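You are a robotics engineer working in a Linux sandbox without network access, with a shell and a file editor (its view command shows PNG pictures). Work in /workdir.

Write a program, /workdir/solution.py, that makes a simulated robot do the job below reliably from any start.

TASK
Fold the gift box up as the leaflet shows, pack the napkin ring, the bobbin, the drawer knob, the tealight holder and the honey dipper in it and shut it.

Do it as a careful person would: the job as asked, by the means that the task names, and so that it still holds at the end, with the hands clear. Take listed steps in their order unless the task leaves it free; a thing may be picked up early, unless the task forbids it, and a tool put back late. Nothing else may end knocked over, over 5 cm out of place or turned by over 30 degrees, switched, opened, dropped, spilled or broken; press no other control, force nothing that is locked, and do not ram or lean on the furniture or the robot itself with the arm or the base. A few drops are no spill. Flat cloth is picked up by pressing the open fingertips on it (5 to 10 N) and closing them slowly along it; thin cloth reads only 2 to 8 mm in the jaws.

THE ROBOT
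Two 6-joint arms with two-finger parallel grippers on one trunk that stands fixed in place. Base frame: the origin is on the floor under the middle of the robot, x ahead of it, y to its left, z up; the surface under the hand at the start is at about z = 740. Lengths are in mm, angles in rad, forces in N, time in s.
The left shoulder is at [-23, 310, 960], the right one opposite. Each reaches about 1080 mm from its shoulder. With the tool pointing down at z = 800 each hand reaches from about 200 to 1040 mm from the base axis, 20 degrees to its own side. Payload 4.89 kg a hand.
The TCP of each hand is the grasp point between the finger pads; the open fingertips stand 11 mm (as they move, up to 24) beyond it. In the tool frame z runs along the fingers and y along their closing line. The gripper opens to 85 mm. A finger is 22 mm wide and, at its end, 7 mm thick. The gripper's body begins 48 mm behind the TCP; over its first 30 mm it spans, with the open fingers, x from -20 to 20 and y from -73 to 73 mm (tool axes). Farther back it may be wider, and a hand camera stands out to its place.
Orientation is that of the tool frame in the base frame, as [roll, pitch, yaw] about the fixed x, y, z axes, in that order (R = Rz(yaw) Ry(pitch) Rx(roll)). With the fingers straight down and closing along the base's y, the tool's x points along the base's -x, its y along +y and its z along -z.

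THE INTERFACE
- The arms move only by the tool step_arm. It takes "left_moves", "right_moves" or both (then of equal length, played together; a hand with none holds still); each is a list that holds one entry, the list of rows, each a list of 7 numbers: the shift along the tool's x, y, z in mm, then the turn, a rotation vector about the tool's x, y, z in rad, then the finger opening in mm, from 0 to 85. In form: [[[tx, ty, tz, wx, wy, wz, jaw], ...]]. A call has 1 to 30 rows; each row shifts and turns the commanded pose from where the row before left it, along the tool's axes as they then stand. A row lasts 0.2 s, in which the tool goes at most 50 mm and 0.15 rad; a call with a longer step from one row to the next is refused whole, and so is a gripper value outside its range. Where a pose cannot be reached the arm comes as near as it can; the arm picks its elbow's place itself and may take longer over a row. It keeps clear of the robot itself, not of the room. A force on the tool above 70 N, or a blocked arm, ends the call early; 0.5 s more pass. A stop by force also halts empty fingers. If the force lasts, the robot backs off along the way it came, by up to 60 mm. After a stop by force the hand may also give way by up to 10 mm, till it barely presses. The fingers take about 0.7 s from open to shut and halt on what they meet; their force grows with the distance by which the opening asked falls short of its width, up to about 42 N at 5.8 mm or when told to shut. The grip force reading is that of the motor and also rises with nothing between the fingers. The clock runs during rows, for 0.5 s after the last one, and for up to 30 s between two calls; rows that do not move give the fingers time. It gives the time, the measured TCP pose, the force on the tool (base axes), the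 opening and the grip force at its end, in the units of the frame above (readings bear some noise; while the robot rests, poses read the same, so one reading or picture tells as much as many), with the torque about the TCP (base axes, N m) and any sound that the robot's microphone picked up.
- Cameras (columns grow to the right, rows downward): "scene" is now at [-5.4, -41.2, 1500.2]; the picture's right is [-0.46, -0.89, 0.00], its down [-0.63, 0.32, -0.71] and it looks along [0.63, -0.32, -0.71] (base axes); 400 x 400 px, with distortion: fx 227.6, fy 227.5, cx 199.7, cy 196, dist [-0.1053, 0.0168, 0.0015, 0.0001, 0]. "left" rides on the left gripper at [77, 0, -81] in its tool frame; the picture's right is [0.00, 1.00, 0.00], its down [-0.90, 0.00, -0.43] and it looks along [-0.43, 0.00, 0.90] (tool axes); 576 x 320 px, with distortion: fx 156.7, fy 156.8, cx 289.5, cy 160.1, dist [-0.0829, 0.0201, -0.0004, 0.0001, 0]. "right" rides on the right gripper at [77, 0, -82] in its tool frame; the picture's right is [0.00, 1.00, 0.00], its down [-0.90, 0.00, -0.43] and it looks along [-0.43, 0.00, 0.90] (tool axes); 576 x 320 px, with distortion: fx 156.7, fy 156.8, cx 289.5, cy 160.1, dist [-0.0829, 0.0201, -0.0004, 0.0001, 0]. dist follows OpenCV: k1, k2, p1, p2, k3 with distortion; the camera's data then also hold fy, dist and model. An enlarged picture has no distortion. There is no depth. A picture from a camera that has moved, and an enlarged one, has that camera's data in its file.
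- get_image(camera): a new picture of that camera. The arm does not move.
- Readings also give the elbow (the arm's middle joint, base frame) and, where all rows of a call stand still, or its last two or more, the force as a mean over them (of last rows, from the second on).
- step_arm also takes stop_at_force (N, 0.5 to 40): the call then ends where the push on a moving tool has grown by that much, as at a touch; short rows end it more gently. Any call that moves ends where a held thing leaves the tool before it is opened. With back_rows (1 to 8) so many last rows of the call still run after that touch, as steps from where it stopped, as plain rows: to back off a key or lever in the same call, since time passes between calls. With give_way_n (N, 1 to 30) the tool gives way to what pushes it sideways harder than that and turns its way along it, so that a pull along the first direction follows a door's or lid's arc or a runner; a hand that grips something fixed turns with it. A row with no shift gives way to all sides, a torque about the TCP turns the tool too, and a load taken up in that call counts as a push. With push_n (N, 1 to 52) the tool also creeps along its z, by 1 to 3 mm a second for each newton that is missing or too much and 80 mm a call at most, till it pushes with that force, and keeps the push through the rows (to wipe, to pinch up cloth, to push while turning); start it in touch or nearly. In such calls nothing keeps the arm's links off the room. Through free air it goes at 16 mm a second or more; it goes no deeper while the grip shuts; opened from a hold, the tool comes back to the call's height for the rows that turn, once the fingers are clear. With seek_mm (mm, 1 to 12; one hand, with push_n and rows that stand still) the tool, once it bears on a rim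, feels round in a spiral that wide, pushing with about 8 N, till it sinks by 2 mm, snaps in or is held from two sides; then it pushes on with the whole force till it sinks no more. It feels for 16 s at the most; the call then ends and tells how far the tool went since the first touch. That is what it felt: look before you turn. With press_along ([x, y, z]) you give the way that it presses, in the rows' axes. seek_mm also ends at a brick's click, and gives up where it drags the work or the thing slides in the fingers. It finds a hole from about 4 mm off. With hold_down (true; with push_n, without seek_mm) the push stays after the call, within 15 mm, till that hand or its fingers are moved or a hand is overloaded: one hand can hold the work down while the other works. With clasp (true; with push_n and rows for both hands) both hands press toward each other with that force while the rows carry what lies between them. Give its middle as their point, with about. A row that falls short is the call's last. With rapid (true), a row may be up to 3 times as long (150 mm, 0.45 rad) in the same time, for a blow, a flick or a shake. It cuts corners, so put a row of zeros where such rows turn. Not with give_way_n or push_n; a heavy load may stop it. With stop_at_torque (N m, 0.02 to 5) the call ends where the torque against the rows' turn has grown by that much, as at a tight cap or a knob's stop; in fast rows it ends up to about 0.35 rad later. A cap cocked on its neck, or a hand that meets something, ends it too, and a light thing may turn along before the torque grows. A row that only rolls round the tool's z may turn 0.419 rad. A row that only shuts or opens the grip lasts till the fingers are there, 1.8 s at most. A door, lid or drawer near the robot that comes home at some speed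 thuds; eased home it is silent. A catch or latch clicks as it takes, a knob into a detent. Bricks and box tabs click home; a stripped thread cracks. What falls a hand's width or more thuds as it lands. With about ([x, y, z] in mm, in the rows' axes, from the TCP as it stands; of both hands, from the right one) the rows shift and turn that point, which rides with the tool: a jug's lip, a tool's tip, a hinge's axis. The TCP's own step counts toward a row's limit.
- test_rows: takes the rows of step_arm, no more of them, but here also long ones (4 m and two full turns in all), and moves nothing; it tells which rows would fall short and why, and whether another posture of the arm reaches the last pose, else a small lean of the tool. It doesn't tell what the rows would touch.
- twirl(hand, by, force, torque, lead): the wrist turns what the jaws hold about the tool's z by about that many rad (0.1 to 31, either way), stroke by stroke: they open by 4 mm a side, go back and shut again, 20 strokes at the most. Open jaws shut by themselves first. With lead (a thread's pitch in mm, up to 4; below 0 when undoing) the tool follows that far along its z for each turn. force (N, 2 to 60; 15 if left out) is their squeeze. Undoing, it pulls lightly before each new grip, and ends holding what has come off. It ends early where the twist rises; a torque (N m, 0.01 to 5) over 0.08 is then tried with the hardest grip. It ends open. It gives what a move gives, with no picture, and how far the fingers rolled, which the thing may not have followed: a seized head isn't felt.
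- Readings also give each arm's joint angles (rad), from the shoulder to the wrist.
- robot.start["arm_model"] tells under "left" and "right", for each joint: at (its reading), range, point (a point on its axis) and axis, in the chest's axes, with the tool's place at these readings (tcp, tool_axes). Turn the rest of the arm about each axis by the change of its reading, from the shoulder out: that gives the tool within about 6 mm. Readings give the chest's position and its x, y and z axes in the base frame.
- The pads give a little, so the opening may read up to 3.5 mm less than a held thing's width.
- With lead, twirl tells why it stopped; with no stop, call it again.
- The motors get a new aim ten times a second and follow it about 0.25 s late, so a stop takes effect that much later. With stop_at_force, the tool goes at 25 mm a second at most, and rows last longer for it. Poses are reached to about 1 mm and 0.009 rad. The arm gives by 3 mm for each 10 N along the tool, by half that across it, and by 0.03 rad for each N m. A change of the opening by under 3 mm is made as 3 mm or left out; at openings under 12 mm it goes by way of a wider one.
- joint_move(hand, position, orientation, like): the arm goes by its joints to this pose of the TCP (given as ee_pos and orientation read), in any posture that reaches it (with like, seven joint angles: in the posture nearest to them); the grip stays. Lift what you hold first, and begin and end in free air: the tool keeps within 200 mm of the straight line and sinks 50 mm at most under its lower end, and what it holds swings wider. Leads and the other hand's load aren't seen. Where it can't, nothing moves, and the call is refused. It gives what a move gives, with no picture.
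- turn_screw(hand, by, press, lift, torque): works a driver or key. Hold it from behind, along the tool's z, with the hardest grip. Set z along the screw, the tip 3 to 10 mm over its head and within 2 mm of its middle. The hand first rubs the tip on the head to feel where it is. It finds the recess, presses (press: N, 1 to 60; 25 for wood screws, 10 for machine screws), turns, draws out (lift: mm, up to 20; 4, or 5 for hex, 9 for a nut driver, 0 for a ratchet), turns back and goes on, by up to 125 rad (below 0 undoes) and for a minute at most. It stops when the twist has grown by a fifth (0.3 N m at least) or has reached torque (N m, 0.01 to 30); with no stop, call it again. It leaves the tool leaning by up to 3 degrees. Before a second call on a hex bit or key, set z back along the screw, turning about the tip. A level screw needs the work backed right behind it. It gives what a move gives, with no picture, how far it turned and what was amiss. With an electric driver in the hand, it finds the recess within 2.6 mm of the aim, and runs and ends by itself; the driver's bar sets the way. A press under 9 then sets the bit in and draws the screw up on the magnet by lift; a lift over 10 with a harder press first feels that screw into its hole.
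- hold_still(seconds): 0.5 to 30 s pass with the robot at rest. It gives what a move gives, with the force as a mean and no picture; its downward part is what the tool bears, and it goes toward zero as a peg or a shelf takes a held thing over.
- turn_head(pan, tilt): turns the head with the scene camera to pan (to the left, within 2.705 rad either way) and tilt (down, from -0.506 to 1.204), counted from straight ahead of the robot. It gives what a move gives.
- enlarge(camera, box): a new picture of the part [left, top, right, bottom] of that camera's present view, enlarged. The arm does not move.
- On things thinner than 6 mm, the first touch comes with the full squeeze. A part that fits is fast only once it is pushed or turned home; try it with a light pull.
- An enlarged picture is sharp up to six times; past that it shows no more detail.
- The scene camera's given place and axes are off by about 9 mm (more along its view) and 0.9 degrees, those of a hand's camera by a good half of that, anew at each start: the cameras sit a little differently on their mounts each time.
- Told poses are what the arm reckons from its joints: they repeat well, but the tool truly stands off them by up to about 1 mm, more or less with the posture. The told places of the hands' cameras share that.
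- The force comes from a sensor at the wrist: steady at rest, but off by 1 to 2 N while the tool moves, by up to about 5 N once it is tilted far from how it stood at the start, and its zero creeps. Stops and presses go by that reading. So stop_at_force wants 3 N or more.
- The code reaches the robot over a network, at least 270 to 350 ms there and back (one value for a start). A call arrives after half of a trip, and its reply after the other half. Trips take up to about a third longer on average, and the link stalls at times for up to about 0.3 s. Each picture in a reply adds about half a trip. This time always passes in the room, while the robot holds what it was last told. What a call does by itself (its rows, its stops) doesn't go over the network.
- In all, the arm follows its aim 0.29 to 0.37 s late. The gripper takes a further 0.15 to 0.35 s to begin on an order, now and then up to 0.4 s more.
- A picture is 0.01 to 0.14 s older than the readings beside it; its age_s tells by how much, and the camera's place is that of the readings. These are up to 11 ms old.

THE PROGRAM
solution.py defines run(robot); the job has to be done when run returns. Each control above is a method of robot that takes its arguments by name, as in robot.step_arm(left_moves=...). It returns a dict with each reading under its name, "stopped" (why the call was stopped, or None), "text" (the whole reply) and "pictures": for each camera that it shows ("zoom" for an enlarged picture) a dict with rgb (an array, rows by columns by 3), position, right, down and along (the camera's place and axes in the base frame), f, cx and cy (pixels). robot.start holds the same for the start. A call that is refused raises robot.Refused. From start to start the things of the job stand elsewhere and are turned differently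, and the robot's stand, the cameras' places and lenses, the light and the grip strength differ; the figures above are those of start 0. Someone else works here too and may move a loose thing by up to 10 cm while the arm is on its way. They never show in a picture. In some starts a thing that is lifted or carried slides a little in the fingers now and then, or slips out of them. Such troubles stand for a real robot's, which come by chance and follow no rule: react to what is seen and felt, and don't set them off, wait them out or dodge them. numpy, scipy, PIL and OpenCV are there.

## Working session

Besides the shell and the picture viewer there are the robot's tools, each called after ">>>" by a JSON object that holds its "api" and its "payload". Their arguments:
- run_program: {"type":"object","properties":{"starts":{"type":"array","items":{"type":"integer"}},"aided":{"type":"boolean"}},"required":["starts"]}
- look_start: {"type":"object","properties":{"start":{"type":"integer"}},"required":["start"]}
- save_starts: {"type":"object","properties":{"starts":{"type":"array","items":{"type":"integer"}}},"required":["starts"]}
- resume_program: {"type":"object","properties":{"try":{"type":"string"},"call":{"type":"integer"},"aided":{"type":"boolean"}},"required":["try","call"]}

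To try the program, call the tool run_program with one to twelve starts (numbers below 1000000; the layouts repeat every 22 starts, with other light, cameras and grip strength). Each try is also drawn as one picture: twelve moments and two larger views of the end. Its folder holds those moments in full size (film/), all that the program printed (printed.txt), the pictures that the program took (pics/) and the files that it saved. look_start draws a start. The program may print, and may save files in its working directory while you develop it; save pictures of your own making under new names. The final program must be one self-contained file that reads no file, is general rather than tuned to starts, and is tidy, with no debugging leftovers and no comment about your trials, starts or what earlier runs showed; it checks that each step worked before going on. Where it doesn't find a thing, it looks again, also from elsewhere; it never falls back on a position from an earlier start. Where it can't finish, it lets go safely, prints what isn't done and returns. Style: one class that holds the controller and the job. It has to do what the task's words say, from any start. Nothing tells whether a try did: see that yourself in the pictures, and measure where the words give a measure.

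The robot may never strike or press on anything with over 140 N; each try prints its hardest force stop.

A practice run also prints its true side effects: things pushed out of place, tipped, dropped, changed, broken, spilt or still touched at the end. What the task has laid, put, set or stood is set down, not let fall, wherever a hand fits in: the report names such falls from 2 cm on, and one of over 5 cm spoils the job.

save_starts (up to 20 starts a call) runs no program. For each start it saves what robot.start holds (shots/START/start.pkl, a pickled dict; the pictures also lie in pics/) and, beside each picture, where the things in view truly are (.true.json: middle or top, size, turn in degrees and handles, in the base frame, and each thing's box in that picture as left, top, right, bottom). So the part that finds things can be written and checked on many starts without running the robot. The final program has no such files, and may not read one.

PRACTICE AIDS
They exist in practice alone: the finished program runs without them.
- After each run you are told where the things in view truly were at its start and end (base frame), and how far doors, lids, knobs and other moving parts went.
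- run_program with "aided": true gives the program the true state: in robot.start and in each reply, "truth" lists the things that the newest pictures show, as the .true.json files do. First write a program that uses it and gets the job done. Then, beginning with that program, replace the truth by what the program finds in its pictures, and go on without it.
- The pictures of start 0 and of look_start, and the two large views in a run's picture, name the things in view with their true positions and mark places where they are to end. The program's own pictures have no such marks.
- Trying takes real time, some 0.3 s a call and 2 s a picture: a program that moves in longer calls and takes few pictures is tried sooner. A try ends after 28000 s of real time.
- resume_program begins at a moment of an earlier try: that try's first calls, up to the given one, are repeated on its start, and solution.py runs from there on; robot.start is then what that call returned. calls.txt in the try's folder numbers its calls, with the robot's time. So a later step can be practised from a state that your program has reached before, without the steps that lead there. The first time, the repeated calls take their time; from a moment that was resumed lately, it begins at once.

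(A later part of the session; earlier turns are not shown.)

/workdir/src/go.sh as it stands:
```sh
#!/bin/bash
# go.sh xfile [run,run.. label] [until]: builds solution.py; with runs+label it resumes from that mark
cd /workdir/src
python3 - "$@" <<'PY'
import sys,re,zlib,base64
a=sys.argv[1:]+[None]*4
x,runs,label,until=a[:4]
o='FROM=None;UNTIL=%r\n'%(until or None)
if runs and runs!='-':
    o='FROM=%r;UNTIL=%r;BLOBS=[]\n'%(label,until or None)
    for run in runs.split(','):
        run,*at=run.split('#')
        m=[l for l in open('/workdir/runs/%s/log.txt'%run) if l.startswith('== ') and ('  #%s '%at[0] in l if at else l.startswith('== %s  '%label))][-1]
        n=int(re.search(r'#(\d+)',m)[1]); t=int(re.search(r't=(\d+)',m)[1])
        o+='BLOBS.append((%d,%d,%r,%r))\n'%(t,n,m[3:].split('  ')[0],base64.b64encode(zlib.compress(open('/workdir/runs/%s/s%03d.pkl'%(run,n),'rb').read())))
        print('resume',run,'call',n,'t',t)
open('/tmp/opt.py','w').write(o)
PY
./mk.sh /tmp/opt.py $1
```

```bash
cd /workdir/src; cat e_job.py; cat dev.py; cat x27.py; cat mk.sh; cat ../my/sum.sh; cat ../my/lg.sh
```

```text
    # ----- the job -----

    def find_all(self):
        self.survey()
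        return True

    def fold(self, name):
        """Makes one of the folds, unless it is made; returns whether the panel stands as it should."""
        top, dwell, least = FOLDS[name]
        angle = self.slope if name == "back wall" else lambda: self.folds[name]
        if angle() < least:
            if name == "back wall" and not self.free_wings():
                self.settled = None
            self.keep_in_place()
            self.clear_way()
            if name == "front wall":
                self.fold_front_wall()
            elif name == "back wall":
                self.raise_lid(top, dwell)
            elif "ear" in name:
                self.fold_ear(name, top)
            else:
                self.fold_panel(name, top, dwell)
        return angle() >= least

    def shut(self):
        """Shuts the box once all the things are seen in it; returns whether it is shut."""
        if self.folds["lid"] < 30:
            view = self.peer()
            for name in THINGS:
                if name not in self.things or self.refind(name, [view]) == np.inf:
                    self.find_things([name])
            if not all([self.pack(name) for name in THINGS]):
                return False
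            self.inspect()
            if not self.fold("back wall"):
                return False
        if self.folds["back wall"] + self.folds["lid"] < 174:
            self.clear_way()
            self.shut_lid()
        return self.folds["back wall"] + self.folds["lid"] >= 174

    def release(self):
        """Sets down what a hand holds, opens the fingers that are on the card and lifts both hands off the box."""
        for hand in HANDS:
            self.resync(hand)
            if self.is_holding(hand):
                self.stroke(hand, (5, shifted(self.aimed(hand), (20 - self.pose(hand)[0][2]) * UP)), stop_at_force=4)
            if self.reading[hand + "_opening"] > 1.5:
                self.play({hand: [(*self.aimed(hand)[:2], min(85, self.reading[hand + "_opening"] + 45))] * 5})
        self.let_go()

    def achieve(self, step, panel=None):
        """Repeats a step until it has worked; after trouble it lets go and looks at the box and the panel afresh."""
        trouble = None
        for tries in range(7):
            try:
                if trouble:
                    self.release()
                if trouble and self.edge:
                    before = self.corners()
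                    self.inspect({panel: self.folds[panel]} if panel else {}, crease_of(panel)[0][1] if panel else 0)
                    self.trusting = isinstance(trouble, Astray) and self.shift_from(before) < 4
                    if tries in (2, 4) and not self.trusting:
                        self.place_blank()
                trouble, self.whim = None, 2.5 * tries
                if step():
                    return True
                self.S('NOT YET')
            except (Trouble, ValueError, self.robot.Refused) as error:
                trouble = error
                print(f"Trying again: {error}.")
        return False

    def steps(self):
        """What has to be done, in its order: a description, the step, and the panel that it moves."""
        steps = [("find the blank and the things", self.find_all, None)]
        steps += [(f"fold the {name}", functools.partial(self.fold, name), name) for name in (*FOLDS, "back wall")]
        steps += [(f"pack the {name}", functools.partial(self.pack, name), None) for name in THINGS]
        return steps + [("shut the lid", self.shut, "lid")]

    def run(self):
        steps = self.steps()
        while steps and self.achieve(*steps[0][1:]):
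            steps.pop(0)
        try:
            self.release()
            self.travel({hand: self.resting(hand) for hand in HANDS})
        except (Trouble, self.robot.Refused) as error:
            print(f"The hands stay where they are: {error}.")
        print("Not done: " + "; ".join(step[0] for step in steps) if steps else "The box is folded, packed and shut.")
import builtins, pickle, time, traceback, os
np.set_printoptions(precision=1,suppress=True,linewidth=220,legacy='1.25')
_LOG=open('log.txt','w')
def log(*a): builtins.print(*a,file=_LOG,flush=True)
SHORT={n:''.join(w[0] for w in n.split()).upper() if ' ' in n else n for n in PANELS}
SHORT.update({'lid flap':'flap','right lid wing':'RW','left lid wing':'LW'})
PIV={'left side':(-96.5,0),'right side':(96.5,0),'back wall':(0,101.7),'front wall':(0,-101.7),'lid':(0,149.6),'lid flap':(0,342.6),'left lid wing':(-92,246.5),'right lid wing':(92,246.5),'wall top':(0,-149.5),'inner wall':(0,-156.2)}
STATE=('origin','axes','folds','aim','holder','mounts','edge','top','clutter','things','clicks','true','settled','rocked')
CHEAT=False; TAB=True
class Dev(GiftBoxJob):
    ncall=0; note=0; nview=0
    def __init__(s,robot):
        s.truth={}; s.true={}; s.tp=None; s.shown={}; super().__init__(robot); s.take(robot.start)
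    def take(s,r):
        T={t['name']:t for t in r.get('truth') or []}; s.truth.update(T)
        for t in T.values():
            if 'now' in t: s.true[t['name'][9:]]=t['now']
        if 'gift box' in T:
            g=T['gift box']; F=panel_frames(s.true); P=[(0,0)]; Q=[g['centre'][:2]]
            for n,p in PIV.items():
                if 'gift box '+n in T: R,t=F[n]; P.append((R@[*p,1.5]+t)[:2]); Q.append(T['gift box '+n]['pivot'][:2])
            P=np.array(P,float);Q=np.array(Q,float); a=g['yaw']
            if len(P)>=4:
                p=P-P.mean(0);q=Q-Q.mean(0); a=np.degrees(np.arctan2((p[:,0]*q[:,1]-p[:,1]*q[:,0]).sum(),(p*q).sum()))
            B=turn(UP,a); s.tp=np.r_[Q.mean(0)-B[:2,:2]@P.mean(0),740],a,g['tilt']
    def call(s,control,**a):
        r=super().call(control,**a); s.take(r); s.ncall+=1
        ex=[l[:300] for l in r['text'].split('\n') if l and not l.startswith(('left_','right_','chest','head','time_s','left joints','right joints'))]
        ex=[l for l in ex if 'the force on the tool changed' not in l or 'heard' in l]
        ex=[l for l in ex if not l.startswith('stops so far')]
        if ex and control in('step_arm','hold_still'): log('   !',r.get('time_s'),*ex)
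        return r
    def look(s,camera):
        v=super().look(camera); v['id']=s.ncall
        pickle.dump({'view':{**v,'rgb':v['rgb'].round().astype('u1'),'clear':np.packbits(v['clear'])},'true':dict(s.true),'tp':s.tp,'truth':dict(s.truth),**{k:getattr(s,k) for k in ('origin','axes','folds','mounts','things')}},open('v%03d.pkl'%s.ncall,'wb'))
        return v
    def off(s):
        return 'd%s %.1f'%(((s.tp[0]-s.origin)@s.axes)[:2],wrapped(s.tp[1]-heading_of(s.axes[:,0])))+(' tilt%d'%s.tp[2] if s.tp[2] else '') if s.tp else ''
    def S(s,tag):
        if tag.endswith('!'): s.call('get_image',camera='scene')
        o=['%-8s'%tag,'#%d'%s.ncall,s.reading['time_s']]
        for h in HANDS:
            if h==s.holder: o+=['hold%.0f'%s.force(h)[2]]
            elif s.pose(h)[0][2]<260: o+=[h[0].upper(),s.pose(h)[0],'F',s.force(h).round().astype(int),'j%.0f'%s.reading[h+'_opening']]
        o+=[s.off(),' '.join('%s=%.0f'%(SHORT[k],v) for k,v in s.true.items() if abs(v-s.shown.get(k,0))>1.5)]
        if s.true.get('wall top',0)+s.true.get('inner wall',0)>130 and TAB:
            R,t=panel_frames(s.true)['inner wall']
            if not s.true.get('right lid wing',0)>20: o+=['tab',(R@[0,-204.9,1.5]+t)[1:]+[101.7,0]]
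        s.shown.update({k:v for k,v in s.true.items() if abs(v-s.shown.get(k,0))>1.5})
        log(*o)
    def fit_box(s,views,loose=(),calibrate=False):
        ok=super().fit_box(views,loose,calibrate)
        log('   fit',[v['id'] for v in views],'ok' if ok else 'FAILED',*s.note[:2],s.off(),*['%s %.0f(%.0f)+-%.1f'%(SHORT[n],s.folds[n],s.true.get(n,-999),d) for n,d in zip(loose,s.note[2])],'|',*['%s %.0f(%.0f)'%(SHORT[n],s.folds[n],v) for n,v in s.true.items() if abs(v-s.folds[n])>4 and n not in loose])
        return ok
    def plan(s,*a,**k):
        t=time.process_time(); r=super().plan(*a,**k)
        d='keep'
        if r[2]:
            z=r[2][1][:,2]; d='spot %s az %.0f tilt %.0f'%(contact(r[2])[:2],heading_of(-z)%360,np.degrees(np.arccos(-z[2])))
        log('plan',r[0],r[1],d,'room %.0f'%s.note,'cpu %.1f'%(time.process_time()-t)); return r
    def find_things(s,names,views=()):
        super().find_things(names,views); log('   found',*[(n[:6],(s.things[n][0]-s.truth[n]['centre'])[:2]) for n in names if n in s.truth])
    def inspect(s,guesses=(),*a):
        super().inspect(guesses,*a)
        bad={n:v for n,v in s.true.items() if abs(v-s.folds[n])>10 and n in guesses}
        if bad: log('   WRONG',{n:(round(s.folds[n]),v) for n,v in bad.items()})
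    def mark(s,label):
        log('== %s  #%d t=%.0f cpu=%.0f'%(label,s.ncall,s.reading['time_s'],time.process_time()))
        pickle.dump({k:getattr(s,k) for k in STATE}|{'top':None if s.top is None else np.packbits(s.top),'clutter':None if s.top is None else s.clutter.clip(-300,300).astype('i2')},open('s%03d.pkl'%s.ncall,'wb'))
    def restore(s,blob):
        import base64,zlib
        s.__dict__.update(pickle.loads(zlib.decompress(base64.b64decode(blob)))); s.shown=dict(s.true)
        if s.top is not None: s.top=np.unpackbits(s.top)[:s.clutter.size].reshape(s.clutter.shape)>0; s.clutter=s.clutter.astype('f4')
def print(*a): log('PRINT',*a); builtins.print(*a)
def run(robot):
    extra='left_ee_pos' not in robot.start
    if extra: robot.start=robot.hold_still(seconds=0.5)
    s=Dev(robot)
    global FROM
    if FROM: _,n,FROM,blob=min(BLOBS,key=lambda b:abs(b[0]-robot.start['time_s'])); s.restore(blob); s.ncall=n+extra
    if FROM and s.settled is None: s.settled=s.corners()
    def marked(label,f):
        def g(): s.mark(label); return f()
        return g
    all_=[(d.replace('fold the ','').replace('pack the ','').replace(' the lid','').replace('find the blank and the things','survey'),f,p) for d,f,p in s.steps()]
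    L=[a[0] for a in all_]; alias={'front':'front wall'}
    part=[(l,marked(l,f),p) for l,f,p in all_[L.index(alias.get(FROM,FROM)) if FROM else 0:L.index(alias.get(UNTIL,UNTIL))+1 if UNTIL else None]]
    s.steps=lambda: list(part)
    try:
        s.run(); s.mark('end'); s.call('get_image',camera='scene'); s.shown={}; s.S('final')
    except BaseException: log(traceback.format_exc())
#!/bin/bash
cd /workdir/src; cat a_head.py a_see.py b_motion.py $(ls c_*.py d_*.py e_*.py 2>/dev/null) dev.py "$@" > /workdir/solution.py; python3 -m py_compile /workdir/solution.py
#!/bin/bash
# sum.sh runprefix: digest of each try
for d in /workdir/runs/$1*; do echo "## $(basename $d)"; grep -E '^== |PRINT|WRONG|NOT YET|Traceback|Error|passed its|heard|^final|^stopped|FAILED|left the tool' $d/log.txt | sed -E 's/stops so far: [0-9]+, the hardest at [0-9]+ N//; s/ \(the readings are from.*//; s/; the commanded.*//; s/  +/ /g; s/^== ([a-z ]+) #([0-9]+) t=.*/=\1#\2/' | python3 -c "
import sys
last=None
for l in sys.stdin:
    l=l.rstrip()
    if l.startswith('='): last=l; continue
    if 'click, click' in l or 'fit [' in l and 'FAILED' in l and '$F'=='' : continue
    print((last or '   ')+' '+l[:${W:-170}]); last=None
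"; done
#!/bin/bash
# lg.sh run from [to]: short log
sed -n "/^== $2/,/^== ${3:-NEVER}/p" /workdir/runs/$1/log.txt | sed -E 's/stops so far: [0-9]+, the hardest at [0-9]+ N//; s/ \(the readings are from.*//; s/ \[[0-9. ]+\] d\[/ d[/; s/  +/ /g; s/\[ /[/g' | grep -vE '^ *[~^]*$|^ ! [0-9.]+ *$' | grep -vE "${X:-NEVER}" | cut -c1-${W:-170}
```

```bash
cd /workdir/src; mkdir -p old/v087; cp *.py old/v087/; ./go.sh x27.py; wc ../solution.py
```

```text
  1909  13639 109994 ../solution.py
```

>>> {"api": "run_program", "payload": {"starts": [67,73,47,48,49,50,52,53,54,56,58,59], "aided": true}}

```text
start 67: the program ran to its end; ended at 971 s after 368 calls; force stops 0; side effects: none; picture: runs/087_start67/film.png
truly, at the start (base frame, mm): gift box middle [645.0, 525.0, 742.0], turned 90.0 degrees; napkin ring middle [965.0, 378.0, 751.0], turned -121.0 degrees; gift box inside top [643.0, 525.0, 743.0], turned 90.0 degrees; bobbin middle [815.0, 161.0, 752.0], turned 18.0 degrees; drawer knob middle [1050.0, 190.0, 752.0], turned 20.0 degrees; tealight holder middle [887.0, 342.0, 751.0], turned -85.0 degrees; honey dipper middle [896.0, 135.0, 751.0], turned 70.0 degrees; gift box back wall middle [519.0, 526.0, 742.0], turned to -0.1 degrees (shut 90.0, open 0.0); gift box lid middle [398.0, 527.0, 741.0], turned to 0.1 degrees (shut 90.0, open 0.0); gift box right back ear middle [520.0, 647.0, 742.0], turned to -0.0 degrees (shut 90.0, open 0.0); gift box right lid wing middle [396.0, 638.0, 741.0], turned to 0.0 degrees (shut 90.0, open 0.0); gift box left lid wing middle [395.0, 416.0, 741.0], turned to 0.0 degrees (shut 90.0, open 0.0); gift box left back ear middle [519.0, 406.0, 742.0], turned to -0.0 degrees (shut 90.0, open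 0.0); gift box lid flap middle [282.0, 527.0, 741.0], turned to -0.0 degrees (shut 90.0, open 0.0); gift box right side middle [645.0, 646.0, 742.0], turned to -0.0 degrees (shut 90.0, open 0.0); gift box left side middle [644.0, 405.0, 742.0], turned to -0.0 degrees (shut 90.0, open 0.0)
truly, at the end (base frame, mm): gift box middle [684.0, 330.0, 741.0], turned 48.0 degrees; napkin ring middle [700.0, 370.0, 754.0], turned -104.0 degrees; gift box inside top [683.0, 331.0, 743.0], turned 48.0 degrees; bobbin middle [698.0, 276.0, 755.0], turned -76.0 degrees; tealight holder middle [646.0, 299.0, 754.0], turned -142.0 degrees; honey dipper middle [632.0, 373.0, 754.0], turned 48.0 degrees; gift box back wall middle [608.0, 399.0, 766.0], turned to 87.4 degrees (shut 90.0, open 0.0)
truly, parts that move: gift box back wall turns from 90 (shut) to 0 (open) degrees: -0.1 at the start, -0.1 to 90.5 on the way, 87.4 at the end; gift box lid turns from 90 (shut) to 0 (open) degrees: 0.1 at the start, -0.6 to 93 on the way, 93 at the end; gift box right back ear turns from 90 (shut) to 0 (open) degrees: -0 at the start, -78.6 to 156 on the way, 89.4 at the end; gift box right lid wing turns from 90 (shut) to 0 (open) degrees: 0 at the start, 0 to 172 on the way, 97.1 at the end; gift box left lid wing turns from 90 (shut) to 0 (open) degrees: 0 at the start, 0 to 170.4 on the way, 96.5 at the end; gift box left back ear turns from 90 (shut) to 0 (open) degrees: -0 at the start, -74.7 to 160.2 on the way, 89.4 at the end; gift box lid flap turns from 90 (shut) to 0 (open) degrees: -0 at the start, -0 to 128.6 on the way, 86.6 at the end; gift box right side turns from 90 (shut) to 0 (open) degrees: -0 at the start, -0 to 160.8 on the way, 89 at the end
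The box is folded, packed and shut.

start 73: the program ran to its end; ended at 979 s after 382 calls; force stops 0; side effects: none; picture: runs/087_start73/film.png
truly, at the start (base frame, mm): gift box middle [740.0, 289.0, 741.0], turned 36.0 degrees; napkin ring middle [1092.0, 231.0, 751.0], turned -107.0 degrees; gift box inside top [739.0, 291.0, 743.0], turned 36.0 degrees; bobbin middle [831.0, 19.0, 752.0], turned -10.0 degrees; drawer knob middle [944.0, 337.0, 752.0], turned 116.0 degrees; tealight holder middle [1019.0, 141.0, 751.0], turned -37.0 degrees; honey dipper middle [892.0, 152.0, 753.0], turned 145.0 degrees; gift box left front ear middle [716.0, 116.0, 741.0], turned to -0.0 degrees (shut 90.0, open 0.0); gift box left lid wing middle [504.0, 427.0, 741.0], turned to 0.0 degrees (shut 90.0, open 0.0); gift box lid middle [596.0, 489.0, 741.0], turned to 0.0 degrees (shut 90.0, open 0.0); gift box left back ear middle [569.0, 321.0, 741.0], turned to 0.0 degrees (shut 90.0, open 0.0); gift box back wall middle [666.0, 392.0, 741.0], turned to -0.0 degrees (shut 90.0, open 0.0); gift box lid flap middle [528.0, 583.0, 741.0], turned to 0.0 degrees (shut 90.0, open 0.0); gift box right lid wing middle [684.0, 557.0, 741.0], turned to 0.0 degrees (shut 90.0, open 0.0); gift box left side middle [642.0, 219.0, 741.0], turned to 0.0 degrees (shut 90.0, open 0.0); gift box inner wall middle [845.0, 143.0, 741.0], turned to 0.0 degrees (shut 90.0, open 0.0)
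truly, at the end (base frame, mm): gift box middle [616.0, 249.0, 741.0], turned 45.0 degrees; napkin ring middle [615.0, 269.0, 754.0], turned 147.0 degrees; gift box inside top [615.0, 251.0, 743.0], turned 45.0 degrees; bobbin middle [626.0, 199.0, 755.0], turned -70.0 degrees; drawer knob middle [671.0, 246.0, 755.0], turned -166.0 degrees; tealight holder middle [577.0, 229.0, 754.0], turned -106.0 degrees
truly, parts that move: gift box left front ear turns from 90 (shut) to 0 (open) degrees: -0 at the start, -74.2 to 148.3 on the way, 89.6 at the end; gift box left lid wing turns from 90 (shut) to 0 (open) degrees: 0 at the start, 0 to 172 on the way, 95.6 at the end; gift box lid turns from 90 (shut) to 0 (open) degrees: 0 at the start, -1.2 to 94.3 on the way, 94.3 at the end; gift box left back ear turns from 90 (shut) to 0 (open) degrees: 0 at the start, -74.1 to 161 on the way, 89.4 at the end; gift box back wall turns from 90 (shut) to 0 (open) degrees: -0 at the start, -0 to 90.5 on the way, 87.7 at the end; gift box lid flap turns from 90 (shut) to 0 (open) degrees: 0 at the start, 0 to 131.3 on the way, 85.5 at the end; gift box right lid wing turns from 90 (shut) to 0 (open) degrees: 0 at the start, 0 to 172 on the way, 96.2 at the end; gift box left side turns from 90 (shut) to 0 (open) degrees: 0 at the start, 0 to 159.4 on the way, 90 at the end
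Trying again: the box is not where it was.
The box is folded, packed and shut.

start 47: the program ran to its end; ended at 909 s after 337 calls; force stops 0; side effects: none; picture: runs/087_start47/film.png
truly, at the start (base frame, mm): gift box middle [753.0, 306.0, 741.0], turned 39.0 degrees; napkin ring middle [921.0, 231.0, 754.0], turned 7.0 degrees; gift box inside top [752.0, 308.0, 743.0], turned 39.0 degrees; bobbin middle [955.0, 328.0, 752.0], turned 171.0 degrees; tealight holder middle [1038.0, 282.0, 751.0], turned 34.0 degrees; honey dipper middle [774.0, 54.0, 751.0], turned 35.0 degrees; gift box left lid wing middle [510.0, 432.0, 741.0], turned to 0.0 degrees (shut 90.0, open 0.0); gift box lid middle [599.0, 499.0, 741.0], turned to 0.0 degrees (shut 90.0, open 0.0); gift box lid flap middle [526.0, 589.0, 741.0], turned to 0.0 degrees (shut 90.0, open 0.0); gift box left front ear middle [738.0, 132.0, 741.0], turned to -0.0 degrees (shut 90.0, open 0.0); gift box left back ear middle [580.0, 329.0, 741.0], turned to 0.0 degrees (shut 90.0, open 0.0); gift box back wall middle [674.0, 405.0, 741.0], turned to -0.0 degrees (shut 90.0, open 0.0); gift box right lid wing middle [683.0, 571.0, 741.0], turned to 0.0 degrees (shut 90.0, open 0.0); gift box right back ear middle [768.0, 479.0, 741.0], turned to 0.0 degrees (shut 90.0, open 0.0); gift box left side middle [658.0, 231.0, 741.0], turned to 0.0 degrees (shut 90.0, open 0.0); gift box inner wall middle [865.0, 166.0, 741.0], turned to 0.0 degrees (shut 90.0, open 0.0)
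truly, at the end (base frame, mm): gift box middle [619.0, 254.0, 741.0], turned 44.0 degrees; gift box inside top [618.0, 256.0, 743.0], turned 44.0 degrees; bobbin middle [630.0, 202.0, 755.0], turned 111.0 degrees; tealight holder middle [580.0, 226.0, 754.0], turned -53.0 degrees; honey dipper middle [572.0, 301.0, 754.0], turned 44.0 degrees
truly, parts that move: gift box left lid wing turns from 90 (shut) to 0 (open) degrees: 0 at the start, 0 to 172 on the way, 98.1 at the end; gift box lid turns from 90 (shut) to 0 (open) degrees: 0 at the start, -0.6 to 93.7 on the way, 93.7 at the end; gift box lid flap turns from 90 (shut) to 0 (open) degrees: 0 at the start, 0 to 129.6 on the way, 86.1 at the end; gift box left front ear turns from 90 (shut) to 0 (open) degrees: -0 at the start, -74.5 to 142.2 on the way, 89.6 at the end; gift box left back ear turns from 90 (shut) to 0 (open) degrees: 0 at the start, -74.5 to 158.3 on the way, 89.4 at the end; gift box back wall turns from 90 (shut) to 0 (open) degrees: -0 at the start, -0 to 90.5 on the way, 88 at the end; gift box right lid wing turns from 90 (shut) to 0 (open) degrees: 0 at the start, 0 to 172 on the way, 97.3 at the end; gift box right back ear turns from 90 (shut) to 0 (open) degrees: 0 at the start, -78.9 to 160 on the way, 89.4 at the end
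The box is folded, packed and shut.

start 48: the program ran to its end; ended at 821 s after 334 calls; force stops 0; side effects: none; picture: runs/087_start48/film.png
truly, at the start (base frame, mm): gift box middle [618.0, -179.0, 741.0], turned 22.0 degrees; napkin ring middle [669.0, -522.0, 751.0], turned -101.0 degrees; gift box inside top [617.0, -178.0, 743.0], turned 22.0 degrees; bobbin middle [820.0, -598.0, 752.0], turned 119.0 degrees; drawer knob middle [853.0, -504.0, 752.0], turned -8.0 degrees; tealight holder middle [693.0, -419.0, 751.0], turned -27.0 degrees; honey dipper middle [586.0, -500.0, 751.0], turned 117.0 degrees; gift box back wall middle [571.0, -63.0, 741.0], turned to -0.0 degrees (shut 90.0, open 0.0); gift box lid middle [526.0, 49.0, 741.0], turned to 0.0 degrees (shut 90.0, open 0.0); gift box right back ear middle [683.0, -18.0, 741.0], turned to 0.0 degrees (shut 90.0, open 0.0); gift box right lid wing middle [627.0, 94.0, 741.0], turned to 0.0 degrees (shut 90.0, open 0.0); gift box left back ear middle [459.0, -108.0, 741.0], turned to 0.0 degrees (shut 90.0, open 0.0); gift box left lid wing middle [421.0, 11.0, 741.0], turned to 0.0 degrees (shut 90.0, open 0.0); gift box lid flap middle [482.0, 157.0, 741.0], turned to 0.0 degrees (shut 90.0, open 0.0); gift box right side middle [730.0, -134.0, 741.0], turned to 0.0 degrees (shut 90.0, open 0.0); gift box left side middle [506.0, -224.0, 741.0], turned to 0.0 degrees (shut 90.0, open 0.0)
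truly, at the end (base frame, mm): gift box middle [567.0, -146.0, 741.0], turned 7.0 degrees; napkin ring middle [593.0, -133.0, 754.0], turned -13.0 degrees; gift box inside top [566.0, -144.0, 743.0], turned 7.0 degrees; bobbin middle [541.0, -199.0, 755.0], turned 81.0 degrees; drawer knob middle [607.0, -183.0, 755.0], turned -46.0 degrees; tealight holder middle [523.0, -141.0, 754.0], turned 40.0 degrees; honey dipper middle [560.0, -82.0, 754.0], turned -173.0 degrees; vane middle [545.0, 483.0, 768.0], turned -90.0 degrees; vane middle [601.0, 483.0, 768.0], turned -90.0 degrees; vane hub middle [570.0, 655.0, 749.0], turned -90.0 degrees; vane middle [657.0, 483.0, 768.0], turned -90.0 degrees
truly, parts that move: gift box back wall turns from 90 (shut) to 0 (open) degrees: -0 at the start, -0 to 90.5 on the way, 87.4 at the end; gift box lid turns from 90 (shut) to 0 (open) degrees: 0 at the start, -2.8 to 92.8 on the way, 92.8 at the end; gift box right back ear turns from 90 (shut) to 0 (open) degrees: 0 at the start, -78 to 158.1 on the way, 89.4 at the end; gift box right lid wing turns from 90 (shut) to 0 (open) degrees: 0 at the start, 0 to 172 on the way, 96.7 at the end; gift box left back ear turns from 90 (shut) to 0 (open) degrees: 0 at the start, -74.2 to 159.8 on the way, 89.4 at the end; gift box left lid wing turns from 90 (shut) to 0 (open) degrees: 0 at the start, 0 to 172 on the way, 97.5 at the end; gift box lid flap turns from 90 (shut) to 0 (open) degrees: 0 at the start, 0 to 129.3 on the way, 86.8 at the end; gift box right side turns from 90 (shut) to 0 (open) degrees: 0 at the start, 0 to 160.6 on the way, 89.3 at the end
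Trying again: the box is not where it was.
The box is folded, packed and shut.

start 49: the program ran to its end; ended at 858 s after 321 calls; force stops 0; side effects: none; picture: runs/087_start49/film.png
truly, at the start (base frame, mm): gift box middle [699.0, 420.0, 742.0], turned 23.0 degrees; napkin ring middle [845.0, 39.0, 751.0], turned -7.0 degrees; gift box inside top [698.0, 421.0, 743.0], turned 23.0 degrees; bobbin middle [939.0, 270.0, 752.0], turned 171.0 degrees; drawer knob middle [973.0, 146.0, 752.0], turned -112.0 degrees; tealight holder middle [1026.0, 200.0, 751.0], turned -174.0 degrees; honey dipper middle [882.0, 130.0, 751.0], turned -31.0 degrees; gift box left side middle [587.0, 373.0, 742.0], turned to -0.0 degrees (shut 90.0, open 0.0); gift box back wall middle [650.0, 536.0, 742.0], turned to -0.1 degrees (shut 90.0, open 0.0); gift box left back ear middle [539.0, 489.0, 742.0], turned to -0.0 degrees (shut 90.0, open 0.0); gift box front wall middle [747.0, 304.0, 742.0], turned to -0.0 degrees (shut 90.0, open 0.0); gift box right side middle [810.0, 466.0, 742.0], turned to -0.0 degrees (shut 90.0, open 0.0); gift box left front ear middle [636.0, 256.0, 742.0], turned to -0.0 degrees (shut 90.0, open 0.0); gift box right back ear middle [762.0, 582.0, 742.0], turned to -0.0 degrees (shut 90.0, open 0.0); gift box wall top middle [757.0, 278.0, 742.0], turned to 0.0 degrees (shut 90.0, open 0.0); gift box lid middle [604.0, 647.0, 741.0], turned to 0.1 degrees (shut 90.0, open 0.0)
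truly, at the end (base frame, mm): gift box middle [633.0, 308.0, 741.0], turned 45.0 degrees; napkin ring middle [652.0, 341.0, 754.0], turned 68.0 degrees; gift box inside top [632.0, 309.0, 743.0], turned 45.0 degrees; bobbin middle [647.0, 256.0, 755.0], turned 108.0 degrees; tealight holder middle [598.0, 284.0, 754.0], turned 97.0 degrees; honey dipper middle [584.0, 351.0, 754.0], turned 45.0 degrees; gift box back wall middle [560.0, 380.0, 766.0], turned to 87.5 degrees (shut 90.0, open 0.0); gift box right back ear middle [612.0, 427.0, 766.0], turned to 89.5 degrees (shut 90.0, open 0.0); gift box left back ear middle [514.0, 328.0, 766.0], turned to 89.5 degrees (shut 90.0, open 0.0)
truly, parts that move: gift box left side turns from 90 (shut) to 0 (open) degrees: -0 at the start, -0 to 159.9 on the way, 89.5 at the end; gift box back wall turns from 90 (shut) to 0 (open) degrees: -0.1 at the start, -0.1 to 90.5 on the way, 87.5 at the end; gift box left back ear turns from 90 (shut) to 0 (open) degrees: -0 at the start, -75.5 to 159.7 on the way, 89.5 at the end; gift box front wall turns from 90 (shut) to 0 (open) degrees: -0 at the start, -0 to 93.2 on the way, 89.4 at the end; gift box right side turns from 90 (shut) to 0 (open) degrees: -0 at the start, -0 to 161.1 on the way, 89.2 at the end; gift box left front ear turns from 90 (shut) to 0 (open) degrees: -0 at the start, -75.5 to 139.2 on the way, 89.6 at the end; gift box right back ear turns from 90 (shut) to 0 (open) degrees: -0 at the start, -78.9 to 160 on the way, 89.5 at the end; gift box wall top turns from 90 (shut) to 0 (open) degrees: 0 at the start, 0 to 97.9 on the way, 90.4 at the end
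The box is folded, packed and shut.

start 50: the program ran to its end; ended at 868 s after 329 calls; force stops 0; side effects: none; picture: runs/087_start50/film.png
truly, at the start (base frame, mm): gift box middle [801.0, 324.0, 741.0], turned 26.0 degrees; napkin ring middle [886.0, 77.0, 751.0], turned -81.0 degrees; gift box inside top [801.0, 325.0, 743.0], turned 26.0 degrees; bobbin middle [988.0, 106.0, 752.0], turned -123.0 degrees; drawer knob middle [998.0, 261.0, 754.0], turned 143.0 degrees; tealight holder middle [948.0, 5.0, 751.0], turned -142.0 degrees; honey dipper middle [1083.0, 193.0, 751.0], turned -175.0 degrees; gift box left lid wing middle [593.0, 500.0, 741.0], turned to 0.0 degrees (shut 90.0, open 0.0); gift box left back ear middle [638.0, 384.0, 741.0], turned to 0.0 degrees (shut 90.0, open 0.0); gift box left side middle [693.0, 271.0, 741.0], turned to 0.0 degrees (shut 90.0, open 0.0); gift box lid middle [694.0, 545.0, 741.0], turned to 0.0 degrees (shut 90.0, open 0.0); gift box left front ear middle [749.0, 157.0, 741.0], turned to -0.0 degrees (shut 90.0, open 0.0); gift box back wall middle [747.0, 437.0, 741.0], turned to -0.0 degrees (shut 90.0, open 0.0); gift box lid flap middle [643.0, 650.0, 741.0], turned to 0.0 degrees (shut 90.0, open 0.0)
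truly, at the end (base frame, mm): gift box middle [610.0, 259.0, 741.0], turned 42.0 degrees; napkin ring middle [633.0, 298.0, 754.0], turned -102.0 degrees; gift box inside top [609.0, 260.0, 743.0], turned 42.0 degrees; drawer knob middle [664.0, 254.0, 755.0], turned 127.0 degrees; tealight holder middle [575.0, 243.0, 754.0], turned 156.0 degrees; honey dipper middle [562.0, 305.0, 754.0], turned 42.0 degrees
truly, parts that move: gift box left lid wing turns from 90 (shut) to 0 (open) degrees: 0 at the start, 0 to 172 on the way, 97.2 at the end; gift box left back ear turns from 90 (shut) to 0 (open) degrees: 0 at the start, -73.6 to 158.7 on the way, 89.4 at the end; gift box left side turns from 90 (shut) to 0 (open) degrees: 0 at the start, 0 to 159.3 on the way, 90 at the end; gift box lid turns from 90 (shut) to 0 (open) degrees: 0 at the start, -1.5 to 93.1 on the way, 93.1 at the end; gift box left front ear turns from 90 (shut) to 0 (open) degrees: -0 at the start, -73.7 to 144.6 on the way, 89.6 at the end; gift box back wall turns from 90 (shut) to 0 (open) degrees: -0 at the start, -0 to 90.5 on the way, 87.4 at the end; gift box lid flap turns from 90 (shut) to 0 (open) degrees: 0 at the start, 0 to 131.1 on the way, 86.6 at the end; gift box right back ear turns from 90 (shut) to 0 (open) degrees: 0 at the start, -78.8 to 158 on the way, 89.4 at the end
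Trying again: the box is not where it was.
The box is folded, packed and shut.

start 52: the program ran to its end; ended at 856 s after 327 calls; force stops 0; side effects: none; picture: runs/087_start52/film.png
truly, at the start (base frame, mm): gift box middle [687.0, 411.0, 741.0], turned 38.0 degrees; napkin ring middle [1005.0, 265.0, 751.0], turned -43.0 degrees; gift box inside top [686.0, 412.0, 743.0], turned 38.0 degrees; bobbin middle [922.0, 261.0, 752.0], turned -74.0 degrees; drawer knob middle [920.0, 74.0, 752.0], turned -161.0 degrees; tealight holder middle [815.0, 15.0, 751.0], turned -86.0 degrees; honey dipper middle [1084.0, 185.0, 751.0], turned 48.0 degrees; gift box left back ear middle [515.0, 437.0, 741.0], turned to 0.0 degrees (shut 90.0, open 0.0); gift box left side middle [591.0, 337.0, 741.0], turned to 0.0 degrees (shut 90.0, open 0.0); gift box back wall middle [610.0, 510.0, 741.0], turned to -0.0 degrees (shut 90.0, open 0.0); gift box left lid wing middle [447.0, 541.0, 741.0], turned to 0.0 degrees (shut 90.0, open 0.0); gift box lid middle [537.0, 606.0, 741.0], turned to 0.0 degrees (shut 90.0, open 0.0); gift box left front ear middle [669.0, 236.0, 741.0], turned to -0.0 degrees (shut 90.0, open 0.0); gift box right back ear middle [706.0, 583.0, 741.0], turned to 0.0 degrees (shut 90.0, open 0.0); gift box front wall middle [764.0, 311.0, 741.0], turned to -0.0 degrees (shut 90.0, open 0.0); gift box right side middle [783.0, 484.0, 741.0], turned to 0.0 degrees (shut 90.0, open 0.0)
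truly, at the end (base frame, mm): gift box middle [598.0, 276.0, 741.0], turned 44.0 degrees; napkin ring middle [621.0, 314.0, 754.0], turned -29.0 degrees; gift box inside top [597.0, 277.0, 743.0], turned 44.0 degrees; bobbin middle [610.0, 221.0, 755.0], turned -131.0 degrees; tealight holder middle [564.0, 260.0, 754.0], turned -15.0 degrees; honey dipper middle [559.0, 323.0, 754.0], turned -136.0 degrees; gift box right back ear middle [580.0, 395.0, 766.0], turned to 89.5 degrees (shut 90.0, open 0.0); gift box back wall middle [527.0, 349.0, 766.0], turned to 87.5 degrees (shut 90.0, open 0.0)
truly, parts that move: gift box left back ear turns from 90 (shut) to 0 (open) degrees: 0 at the start, -75.5 to 160.6 on the way, 89.5 at the end; gift box left side turns from 90 (shut) to 0 (open) degrees: 0 at the start, 0 to 159.9 on the way, 89.3 at the end; gift box back wall turns from 90 (shut) to 0 (open) degrees: -0 at the start, -0 to 90.5 on the way, 87.5 at the end; gift box left lid wing turns from 90 (shut) to 0 (open) degrees: 0 at the start, 0 to 172 on the way, 97.6 at the end; gift box lid turns from 90 (shut) to 0 (open) degrees: 0 at the start, -1.6 to 93 on the way, 93 at the end; gift box left front ear turns from 90 (shut) to 0 (open) degrees: -0 at the start, -75.6 to 141.2 on the way, 89.6 at the end; gift box right back ear turns from 90 (shut) to 0 (open) degrees: 0 at the start, -78.9 to 159.7 on the way, 89.5 at the end; gift box front wall turns from 90 (shut) to 0 (open) degrees: -0 at the start, -0 to 93 on the way, 89.4 at the end
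The box is folded, packed and shut.

start 53: the program ran to its end; ended at 768 s after 304 calls; force stops 0; side effects: none; picture: runs/087_start53/film.png
truly, at the start (base frame, mm): gift box middle [656.0, -215.0, 742.0], turned -4.0 degrees; napkin ring middle [685.0, -601.0, 751.0], turned -24.0 degrees; gift box inside top [656.0, -213.0, 743.0], turned -4.0 degrees; bobbin middle [754.0, -499.0, 752.0], turned 56.0 degrees; drawer knob middle [551.0, -522.0, 752.0], turned -133.0 degrees; tealight holder middle [901.0, -410.0, 751.0], turned -116.0 degrees; honey dipper middle [863.0, -489.0, 751.0], turned 11.0 degrees; gift box left lid wing middle [561.0, 41.0, 741.0], turned to 0.0 degrees (shut 90.0, open 0.0); gift box left back ear middle [543.0, -82.0, 742.0], turned to -0.0 degrees (shut 90.0, open 0.0); gift box lid middle [671.0, 31.0, 741.0], turned to 0.1 degrees (shut 90.0, open 0.0); gift box back wall middle [664.0, -89.0, 742.0], turned to -0.1 degrees (shut 90.0, open 0.0); gift box lid flap middle [679.0, 147.0, 741.0], turned to -0.0 degrees (shut 90.0, open 0.0); gift box left side middle [535.0, -207.0, 742.0], turned to -0.0 degrees (shut 90.0, open 0.0); gift box right lid wing middle [782.0, 27.0, 741.0], turned to 0.0 degrees (shut 90.0, open 0.0); gift box right back ear middle [784.0, -98.0, 742.0], turned to -0.0 degrees (shut 90.0, open 0.0); gift box left front ear middle [527.0, -334.0, 742.0], turned to -0.0 degrees (shut 90.0, open 0.0)
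truly, at the end (base frame, mm): gift box middle [573.0, -149.0, 741.0], turned 1.0 degrees; napkin ring middle [616.0, -137.0, 754.0], turned -35.0 degrees; gift box inside top [573.0, -148.0, 743.0], turned 1.0 degrees; bobbin middle [543.0, -198.0, 755.0], turned 11.0 degrees; drawer knob middle [609.0, -193.0, 755.0], turned -74.0 degrees; tealight holder middle [526.0, -143.0, 754.0], turned -71.0 degrees; honey dipper middle [571.0, -83.0, 754.0], turned 0.0 degrees; vane middle [545.0, 483.0, 768.0], turned -90.0 degrees; vane middle [601.0, 483.0, 768.0], turned -90.0 degrees; vane hub middle [570.0, 655.0, 749.0], turned -90.0 degrees; vane middle [657.0, 483.0, 768.0], turned -90.0 degrees
truly, parts that move: gift box left lid wing turns from 90 (shut) to 0 (open) degrees: 0 at the start, 0 to 172 on the way, 96 at the end; gift box left back ear turns from 90 (shut) to 0 (open) degrees: -0 at the start, -75.5 to 156.6 on the way, 89.4 at the end; gift box lid turns from 90 (shut) to 0 (open) degrees: 0.1 at the start, -2.1 to 93.3 on the way, 93.3 at the end; gift box back wall turns from 90 (shut) to 0 (open) degrees: -0.1 at the start, -0.1 to 90.5 on the way, 87.5 at the end; gift box lid flap turns from 90 (shut) to 0 (open) degrees: -0 at the start, -0 to 129.5 on the way, 86.4 at the end; gift box left side turns from 90 (shut) to 0 (open) degrees: -0 at the start, -0 to 159.9 on the way, 89.3 at the end; gift box right lid wing turns from 90 (shut) to 0 (open) degrees: 0 at the start, 0 to 172 on the way, 96.5 at the end; gift box right back ear turns from 90 (shut) to 0 (open) degrees: -0 at the start, -78.2 to 158.4 on the way, 89.4 at the end
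Trying again: the box is not where it was.
The box is folded, packed and shut.

start 54: the program ran to its end; ended at 939 s after 354 calls; force stops 0; side effects: none; picture: runs/087_start54/film.png
truly, at the start (base frame, mm): gift box middle [576.0, 468.0, 742.0], turned 68.0 degrees; napkin ring middle [876.0, 293.0, 751.0], turned 143.0 degrees; gift box inside top [575.0, 468.0, 743.0], turned 68.0 degrees; bobbin middle [999.0, 379.0, 752.0], turned 4.0 degrees; drawer knob middle [972.0, 251.0, 752.0], turned -117.0 degrees; tealight holder middle [923.0, 178.0, 751.0], turned -179.0 degrees; honey dipper middle [822.0, 80.0, 751.0], turned 81.0 degrees; gift box left back ear middle [415.0, 404.0, 742.0], turned to -0.0 degrees (shut 90.0, open 0.0); gift box left side middle [531.0, 356.0, 742.0], turned to -0.0 degrees (shut 90.0, open 0.0); gift box back wall middle [460.0, 515.0, 742.0], turned to -0.1 degrees (shut 90.0, open 0.0); gift box left lid wing middle [303.0, 459.0, 741.0], turned to 0.0 degrees (shut 90.0, open 0.0); gift box lid middle [348.0, 561.0, 741.0], turned to 0.1 degrees (shut 90.0, open 0.0); gift box left front ear middle [649.0, 308.0, 742.0], turned to -0.0 degrees (shut 90.0, open 0.0); gift box right back ear middle [506.0, 627.0, 742.0], turned to -0.0 degrees (shut 90.0, open 0.0); gift box front wall middle [693.0, 420.0, 742.0], turned to -0.0 degrees (shut 90.0, open 0.0); gift box right side middle [622.0, 579.0, 742.0], turned to -0.0 degrees (shut 90.0, open 0.0)
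truly, at the end (base frame, mm): gift box middle [648.0, 300.0, 741.0], turned 46.0 degrees; napkin ring middle [667.0, 340.0, 754.0], turned -155.0 degrees; gift box inside top [646.0, 301.0, 743.0], turned 46.0 degrees; bobbin middle [659.0, 248.0, 755.0], turned -70.0 degrees; drawer knob middle [703.0, 298.0, 755.0], turned -131.0 degrees; tealight holder middle [610.0, 278.0, 754.0], turned -130.0 degrees; gift box back wall middle [573.0, 371.0, 766.0], turned to 87.4 degrees (shut 90.0, open 0.0)
truly, parts that move: gift box left back ear turns from 90 (shut) to 0 (open) degrees: -0 at the start, -75.3 to 158.6 on the way, 89.4 at the end; gift box left side turns from 90 (shut) to 0 (open) degrees: -0 at the start, -0 to 159.8 on the way, 89.3 at the end; gift box back wall turns from 90 (shut) to 0 (open) degrees: -0.1 at the start, -0.1 to 90.5 on the way, 87.4 at the end; gift box left lid wing turns from 90 (shut) to 0 (open) degrees: 0 at the start, 0 to 172 on the way, 97.7 at the end; gift box lid turns from 90 (shut) to 0 (open) degrees: 0.1 at the start, -2.6 to 92.9 on the way, 92.9 at the end; gift box left front ear turns from 90 (shut) to 0 (open) degrees: -0 at the start, -75.3 to 141.6 on the way, 89.6 at the end; gift box right back ear turns from 90 (shut) to 0 (open) degrees: -0 at the start, -78.9 to 160 on the way, 89.4 at the end; gift box front wall turns from 90 (shut) to 0 (open) degrees: -0 at the start, -0 to 92.7 on the way, 89.4 at the end
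The box is folded, packed and shut.

start 56: the program ran to its end; ended at 844 s after 320 calls; force stops 0; side effects: none; picture: runs/087_start56/film.png
truly, at the start (base frame, mm): gift box middle [692.0, 354.0, 741.0], turned 82.0 degrees; napkin ring middle [913.0, 176.0, 751.0], turned -137.0 degrees; gift box inside top [691.0, 354.0, 743.0], turned 82.0 degrees; bobbin middle [1064.0, 129.0, 752.0], turned 169.0 degrees; drawer knob middle [1000.0, 214.0, 752.0], turned -65.0 degrees; tealight holder middle [770.0, 136.0, 751.0], turned -68.0 degrees; honey dipper middle [847.0, 30.0, 751.0], turned 84.0 degrees; gift box right back ear middle [585.0, 491.0, 741.0], turned to 0.0 degrees (shut 90.0, open 0.0); gift box right lid wing middle [460.0, 498.0, 741.0], turned to 0.0 degrees (shut 90.0, open 0.0); gift box back wall middle [568.0, 371.0, 741.0], turned to -0.0 degrees (shut 90.0, open 0.0); gift box right side middle [709.0, 474.0, 741.0], turned to 0.0 degrees (shut 90.0, open 0.0); gift box lid middle [448.0, 388.0, 741.0], turned to 0.0 degrees (shut 90.0, open 0.0); gift box left back ear middle [552.0, 252.0, 741.0], turned to 0.0 degrees (shut 90.0, open 0.0); gift box lid flap middle [334.0, 404.0, 741.0], turned to 0.0 degrees (shut 90.0, open 0.0); gift box left lid wing middle [430.0, 279.0, 741.0], turned to 0.0 degrees (shut 90.0, open 0.0); gift box right front ear middle [835.0, 456.0, 741.0], turned to -0.0 degrees (shut 90.0, open 0.0)
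truly, at the end (base frame, mm): gift box middle [622.0, 256.0, 741.0], turned 45.0 degrees; gift box inside top [621.0, 257.0, 743.0], turned 45.0 degrees; tealight holder middle [586.0, 228.0, 754.0], turned -69.0 degrees; honey dipper middle [576.0, 301.0, 754.0], turned 45.0 degrees
truly, parts that move: gift box right back ear turns from 90 (shut) to 0 (open) degrees: 0 at the start, -78.9 to 161.2 on the way, 89.5 at the end; gift box right lid wing turns from 90 (shut) to 0 (open) degrees: 0 at the start, 0 to 172 on the way, 97 at the end; gift box back wall turns from 90 (shut) to 0 (open) degrees: -0 at the start, -0 to 90.5 on the way, 89.4 at the end; gift box right side turns from 90 (shut) to 0 (open) degrees: 0 at the start, 0 to 160.9 on the way, 89.1 at the end; gift box lid turns from 90 (shut) to 0 (open) degrees: 0 at the start, -2.2 to 92 on the way, 92 at the end; gift box left back ear turns from 90 (shut) to 0 (open) degrees: 0 at the start, -75 to 157.1 on the way, 89.5 at the end; gift box lid flap turns from 90 (shut) to 0 (open) degrees: 0 at the start, 0 to 130.8 on the way, 88.1 at the end; gift box left lid wing turns from 90 (shut) to 0 (open) degrees: 0 at the start, 0 to 172 on the way, 97.2 at the end
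The box is folded, packed and shut.

start 58: the program ran to its end; ended at 907 s after 353 calls; force stops 0; side effects: none; picture: runs/087_start58/film.png
truly, at the start (base frame, mm): gift box middle [633.0, 432.0, 741.0], turned 60.0 degrees; napkin ring middle [1027.0, 235.0, 751.0], turned -63.0 degrees; gift box inside top [632.0, 433.0, 743.0], turned 60.0 degrees; bobbin middle [885.0, 328.0, 752.0], turned -61.0 degrees; tealight holder middle [970.0, 123.0, 751.0], turned -143.0 degrees; honey dipper middle [828.0, 108.0, 751.0], turned -54.0 degrees; gift box right back ear middle [585.0, 599.0, 741.0], turned to 0.0 degrees (shut 90.0, open 0.0); gift box back wall middle [524.0, 495.0, 741.0], turned to -0.0 degrees (shut 90.0, open 0.0); gift box right side middle [693.0, 537.0, 741.0], turned to 0.0 degrees (shut 90.0, open 0.0); gift box right lid wing middle [472.0, 653.0, 741.0], turned to 0.0 degrees (shut 90.0, open 0.0); gift box lid middle [420.0, 555.0, 741.0], turned to 0.0 degrees (shut 90.0, open 0.0); gift box left back ear middle [465.0, 390.0, 741.0], turned to 0.0 degrees (shut 90.0, open 0.0); gift box left lid wing middle [362.0, 461.0, 741.0], turned to 0.0 degrees (shut 90.0, open 0.0); gift box left side middle [573.0, 328.0, 741.0], turned to 0.0 degrees (shut 90.0, open 0.0); gift box right front ear middle [804.0, 473.0, 741.0], turned to -0.0 degrees (shut 90.0, open 0.0); gift box lid flap middle [319.0, 613.0, 741.0], turned to 0.0 degrees (shut 90.0, open 0.0)
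truly, at the end (base frame, mm): gift box middle [597.0, 262.0, 741.0], turned 43.0 degrees; gift box inside top [596.0, 263.0, 743.0], turned 43.0 degrees; honey dipper middle [549.0, 309.0, 754.0], turned 43.0 degrees; gift box right back ear middle [582.0, 382.0, 766.0], turned to 89.7 degrees (shut 90.0, open 0.0); gift box back wall middle [528.0, 337.0, 766.0], turned to 87.9 degrees (shut 90.0, open 0.0)
truly, parts that move: gift box right back ear turns from 90 (shut) to 0 (open) degrees: 0 at the start, -78.9 to 156.9 on the way, 89.7 at the end; gift box back wall turns from 90 (shut) to 0 (open) degrees: -0 at the start, -0 to 90.5 on the way, 87.9 at the end; gift box right side turns from 90 (shut) to 0 (open) degrees: 0 at the start, 0 to 161 on the way, 89 at the end; gift box right lid wing turns from 90 (shut) to 0 (open) degrees: 0 at the start, 0 to 172 on the way, 97 at the end; gift box lid turns from 90 (shut) to 0 (open) degrees: 0 at the start, -1.5 to 93.5 on the way, 93.5 at the end; gift box left back ear turns from 90 (shut) to 0 (open) degrees: 0 at the start, -74 to 160.9 on the way, 89.7 at the end; gift box left lid wing turns from 90 (shut) to 0 (open) degrees: 0 at the start, 0 to 172 on the way, 97.2 at the end; gift box left side turns from 90 (shut) to 0 (open) degrees: 0 at the start, 0 to 159.4 on the way, 89.4 at the end
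The box is folded, packed and shut.

start 59: the program ran to its end; ended at 812 s after 314 calls; force stops 0; side effects: none; picture: runs/087_start59/film.png
truly, at the start (base frame, mm): gift box middle [572.0, -210.0, 741.0], turned 2.0 degrees; napkin ring middle [588.0, -507.0, 751.0], turned -19.0 degrees; gift box inside top [572.0, -208.0, 743.0], turned 2.0 degrees; bobbin middle [582.0, -606.0, 752.0], turned -6.0 degrees; drawer knob middle [480.0, -468.0, 752.0], turned -158.0 degrees; tealight holder middle [787.0, -406.0, 751.0], turned -83.0 degrees; honey dipper middle [879.0, -550.0, 751.0], turned -16.0 degrees; gift box left back ear middle [447.0, -90.0, 741.0], turned to 0.0 degrees (shut 90.0, open 0.0); gift box back wall middle [567.0, -84.0, 741.0], turned to -0.0 degrees (shut 90.0, open 0.0); gift box left front ear middle [457.0, -342.0, 741.0], turned to -0.0 degrees (shut 90.0, open 0.0); gift box left lid wing middle [452.0, 35.0, 741.0], turned to 0.0 degrees (shut 90.0, open 0.0); gift box left side middle [452.0, -215.0, 741.0], turned to 0.0 degrees (shut 90.0, open 0.0); gift box inner wall middle [579.0, -390.0, 741.0], turned to 0.0 degrees (shut 90.0, open 0.0); gift box lid middle [563.0, 36.0, 741.0], turned to 0.0 degrees (shut 90.0, open 0.0); gift box wall top middle [578.0, -363.0, 741.0], turned to 0.0 degrees (shut 90.0, open 0.0); gift box front wall middle [577.0, -336.0, 741.0], turned to -0.0 degrees (shut 90.0, open 0.0)
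truly, at the end (base frame, mm): gift box middle [526.0, -149.0, 741.0], turned 2.0 degrees; napkin ring middle [568.0, -135.0, 754.0], turned 46.0 degrees; gift box inside top [526.0, -147.0, 743.0], turned 2.0 degrees; bobbin middle [498.0, -200.0, 755.0], turned 115.0 degrees; drawer knob middle [563.0, -188.0, 755.0], turned -97.0 degrees; tealight holder middle [478.0, -144.0, 754.0], turned -35.0 degrees; honey dipper middle [521.0, -80.0, 754.0], turned 1.0 degrees; vane middle [495.0, 483.0, 768.0], turned -90.0 degrees; vane middle [551.0, 483.0, 768.0], turned -90.0 degrees; vane hub middle [520.0, 655.0, 749.0], turned -90.0 degrees; vane middle [607.0, 483.0, 768.0], turned -90.0 degrees; candle middle [653.0, 625.0, 776.0], turned -90.0 degrees
truly, parts that move: gift box left back ear turns from 90 (shut) to 0 (open) degrees: 0 at the start, -74.9 to 159.6 on the way, 89.4 at the end; gift box back wall turns from 90 (shut) to 0 (open) degrees: -0 at the start, -0 to 90.5 on the way, 87.5 at the end; gift box left front ear turns from 90 (shut) to 0 (open) degrees: -0 at the start, -74.9 to 141.5 on the way, 89.6 at the end; gift box left lid wing turns from 90 (shut) to 0 (open) degrees: 0 at the start, 0 to 172 on the way, 97.8 at the end; gift box left side turns from 90 (shut) to 0 (open) degrees: 0 at the start, 0 to 159.7 on the way, 89.4 at the end; gift box inner wall turns from 90 (shut) to 0 (open) degrees: 0 at the start, 0 to 119.5 on the way, 87.3 at the end; gift box lid turns from 90 (shut) to 0 (open) degrees: 0 at the start, -2.6 to 93.2 on the way, 93.2 at the end; gift box wall top turns from 90 (shut) to 0 (open) degrees: 0 at the start, 0 to 97.9 on the way, 91.8 at the end
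Trying again: the box is not where it was.
Trying again: the box is not where it was.
The box is folded, packed and shut.
```

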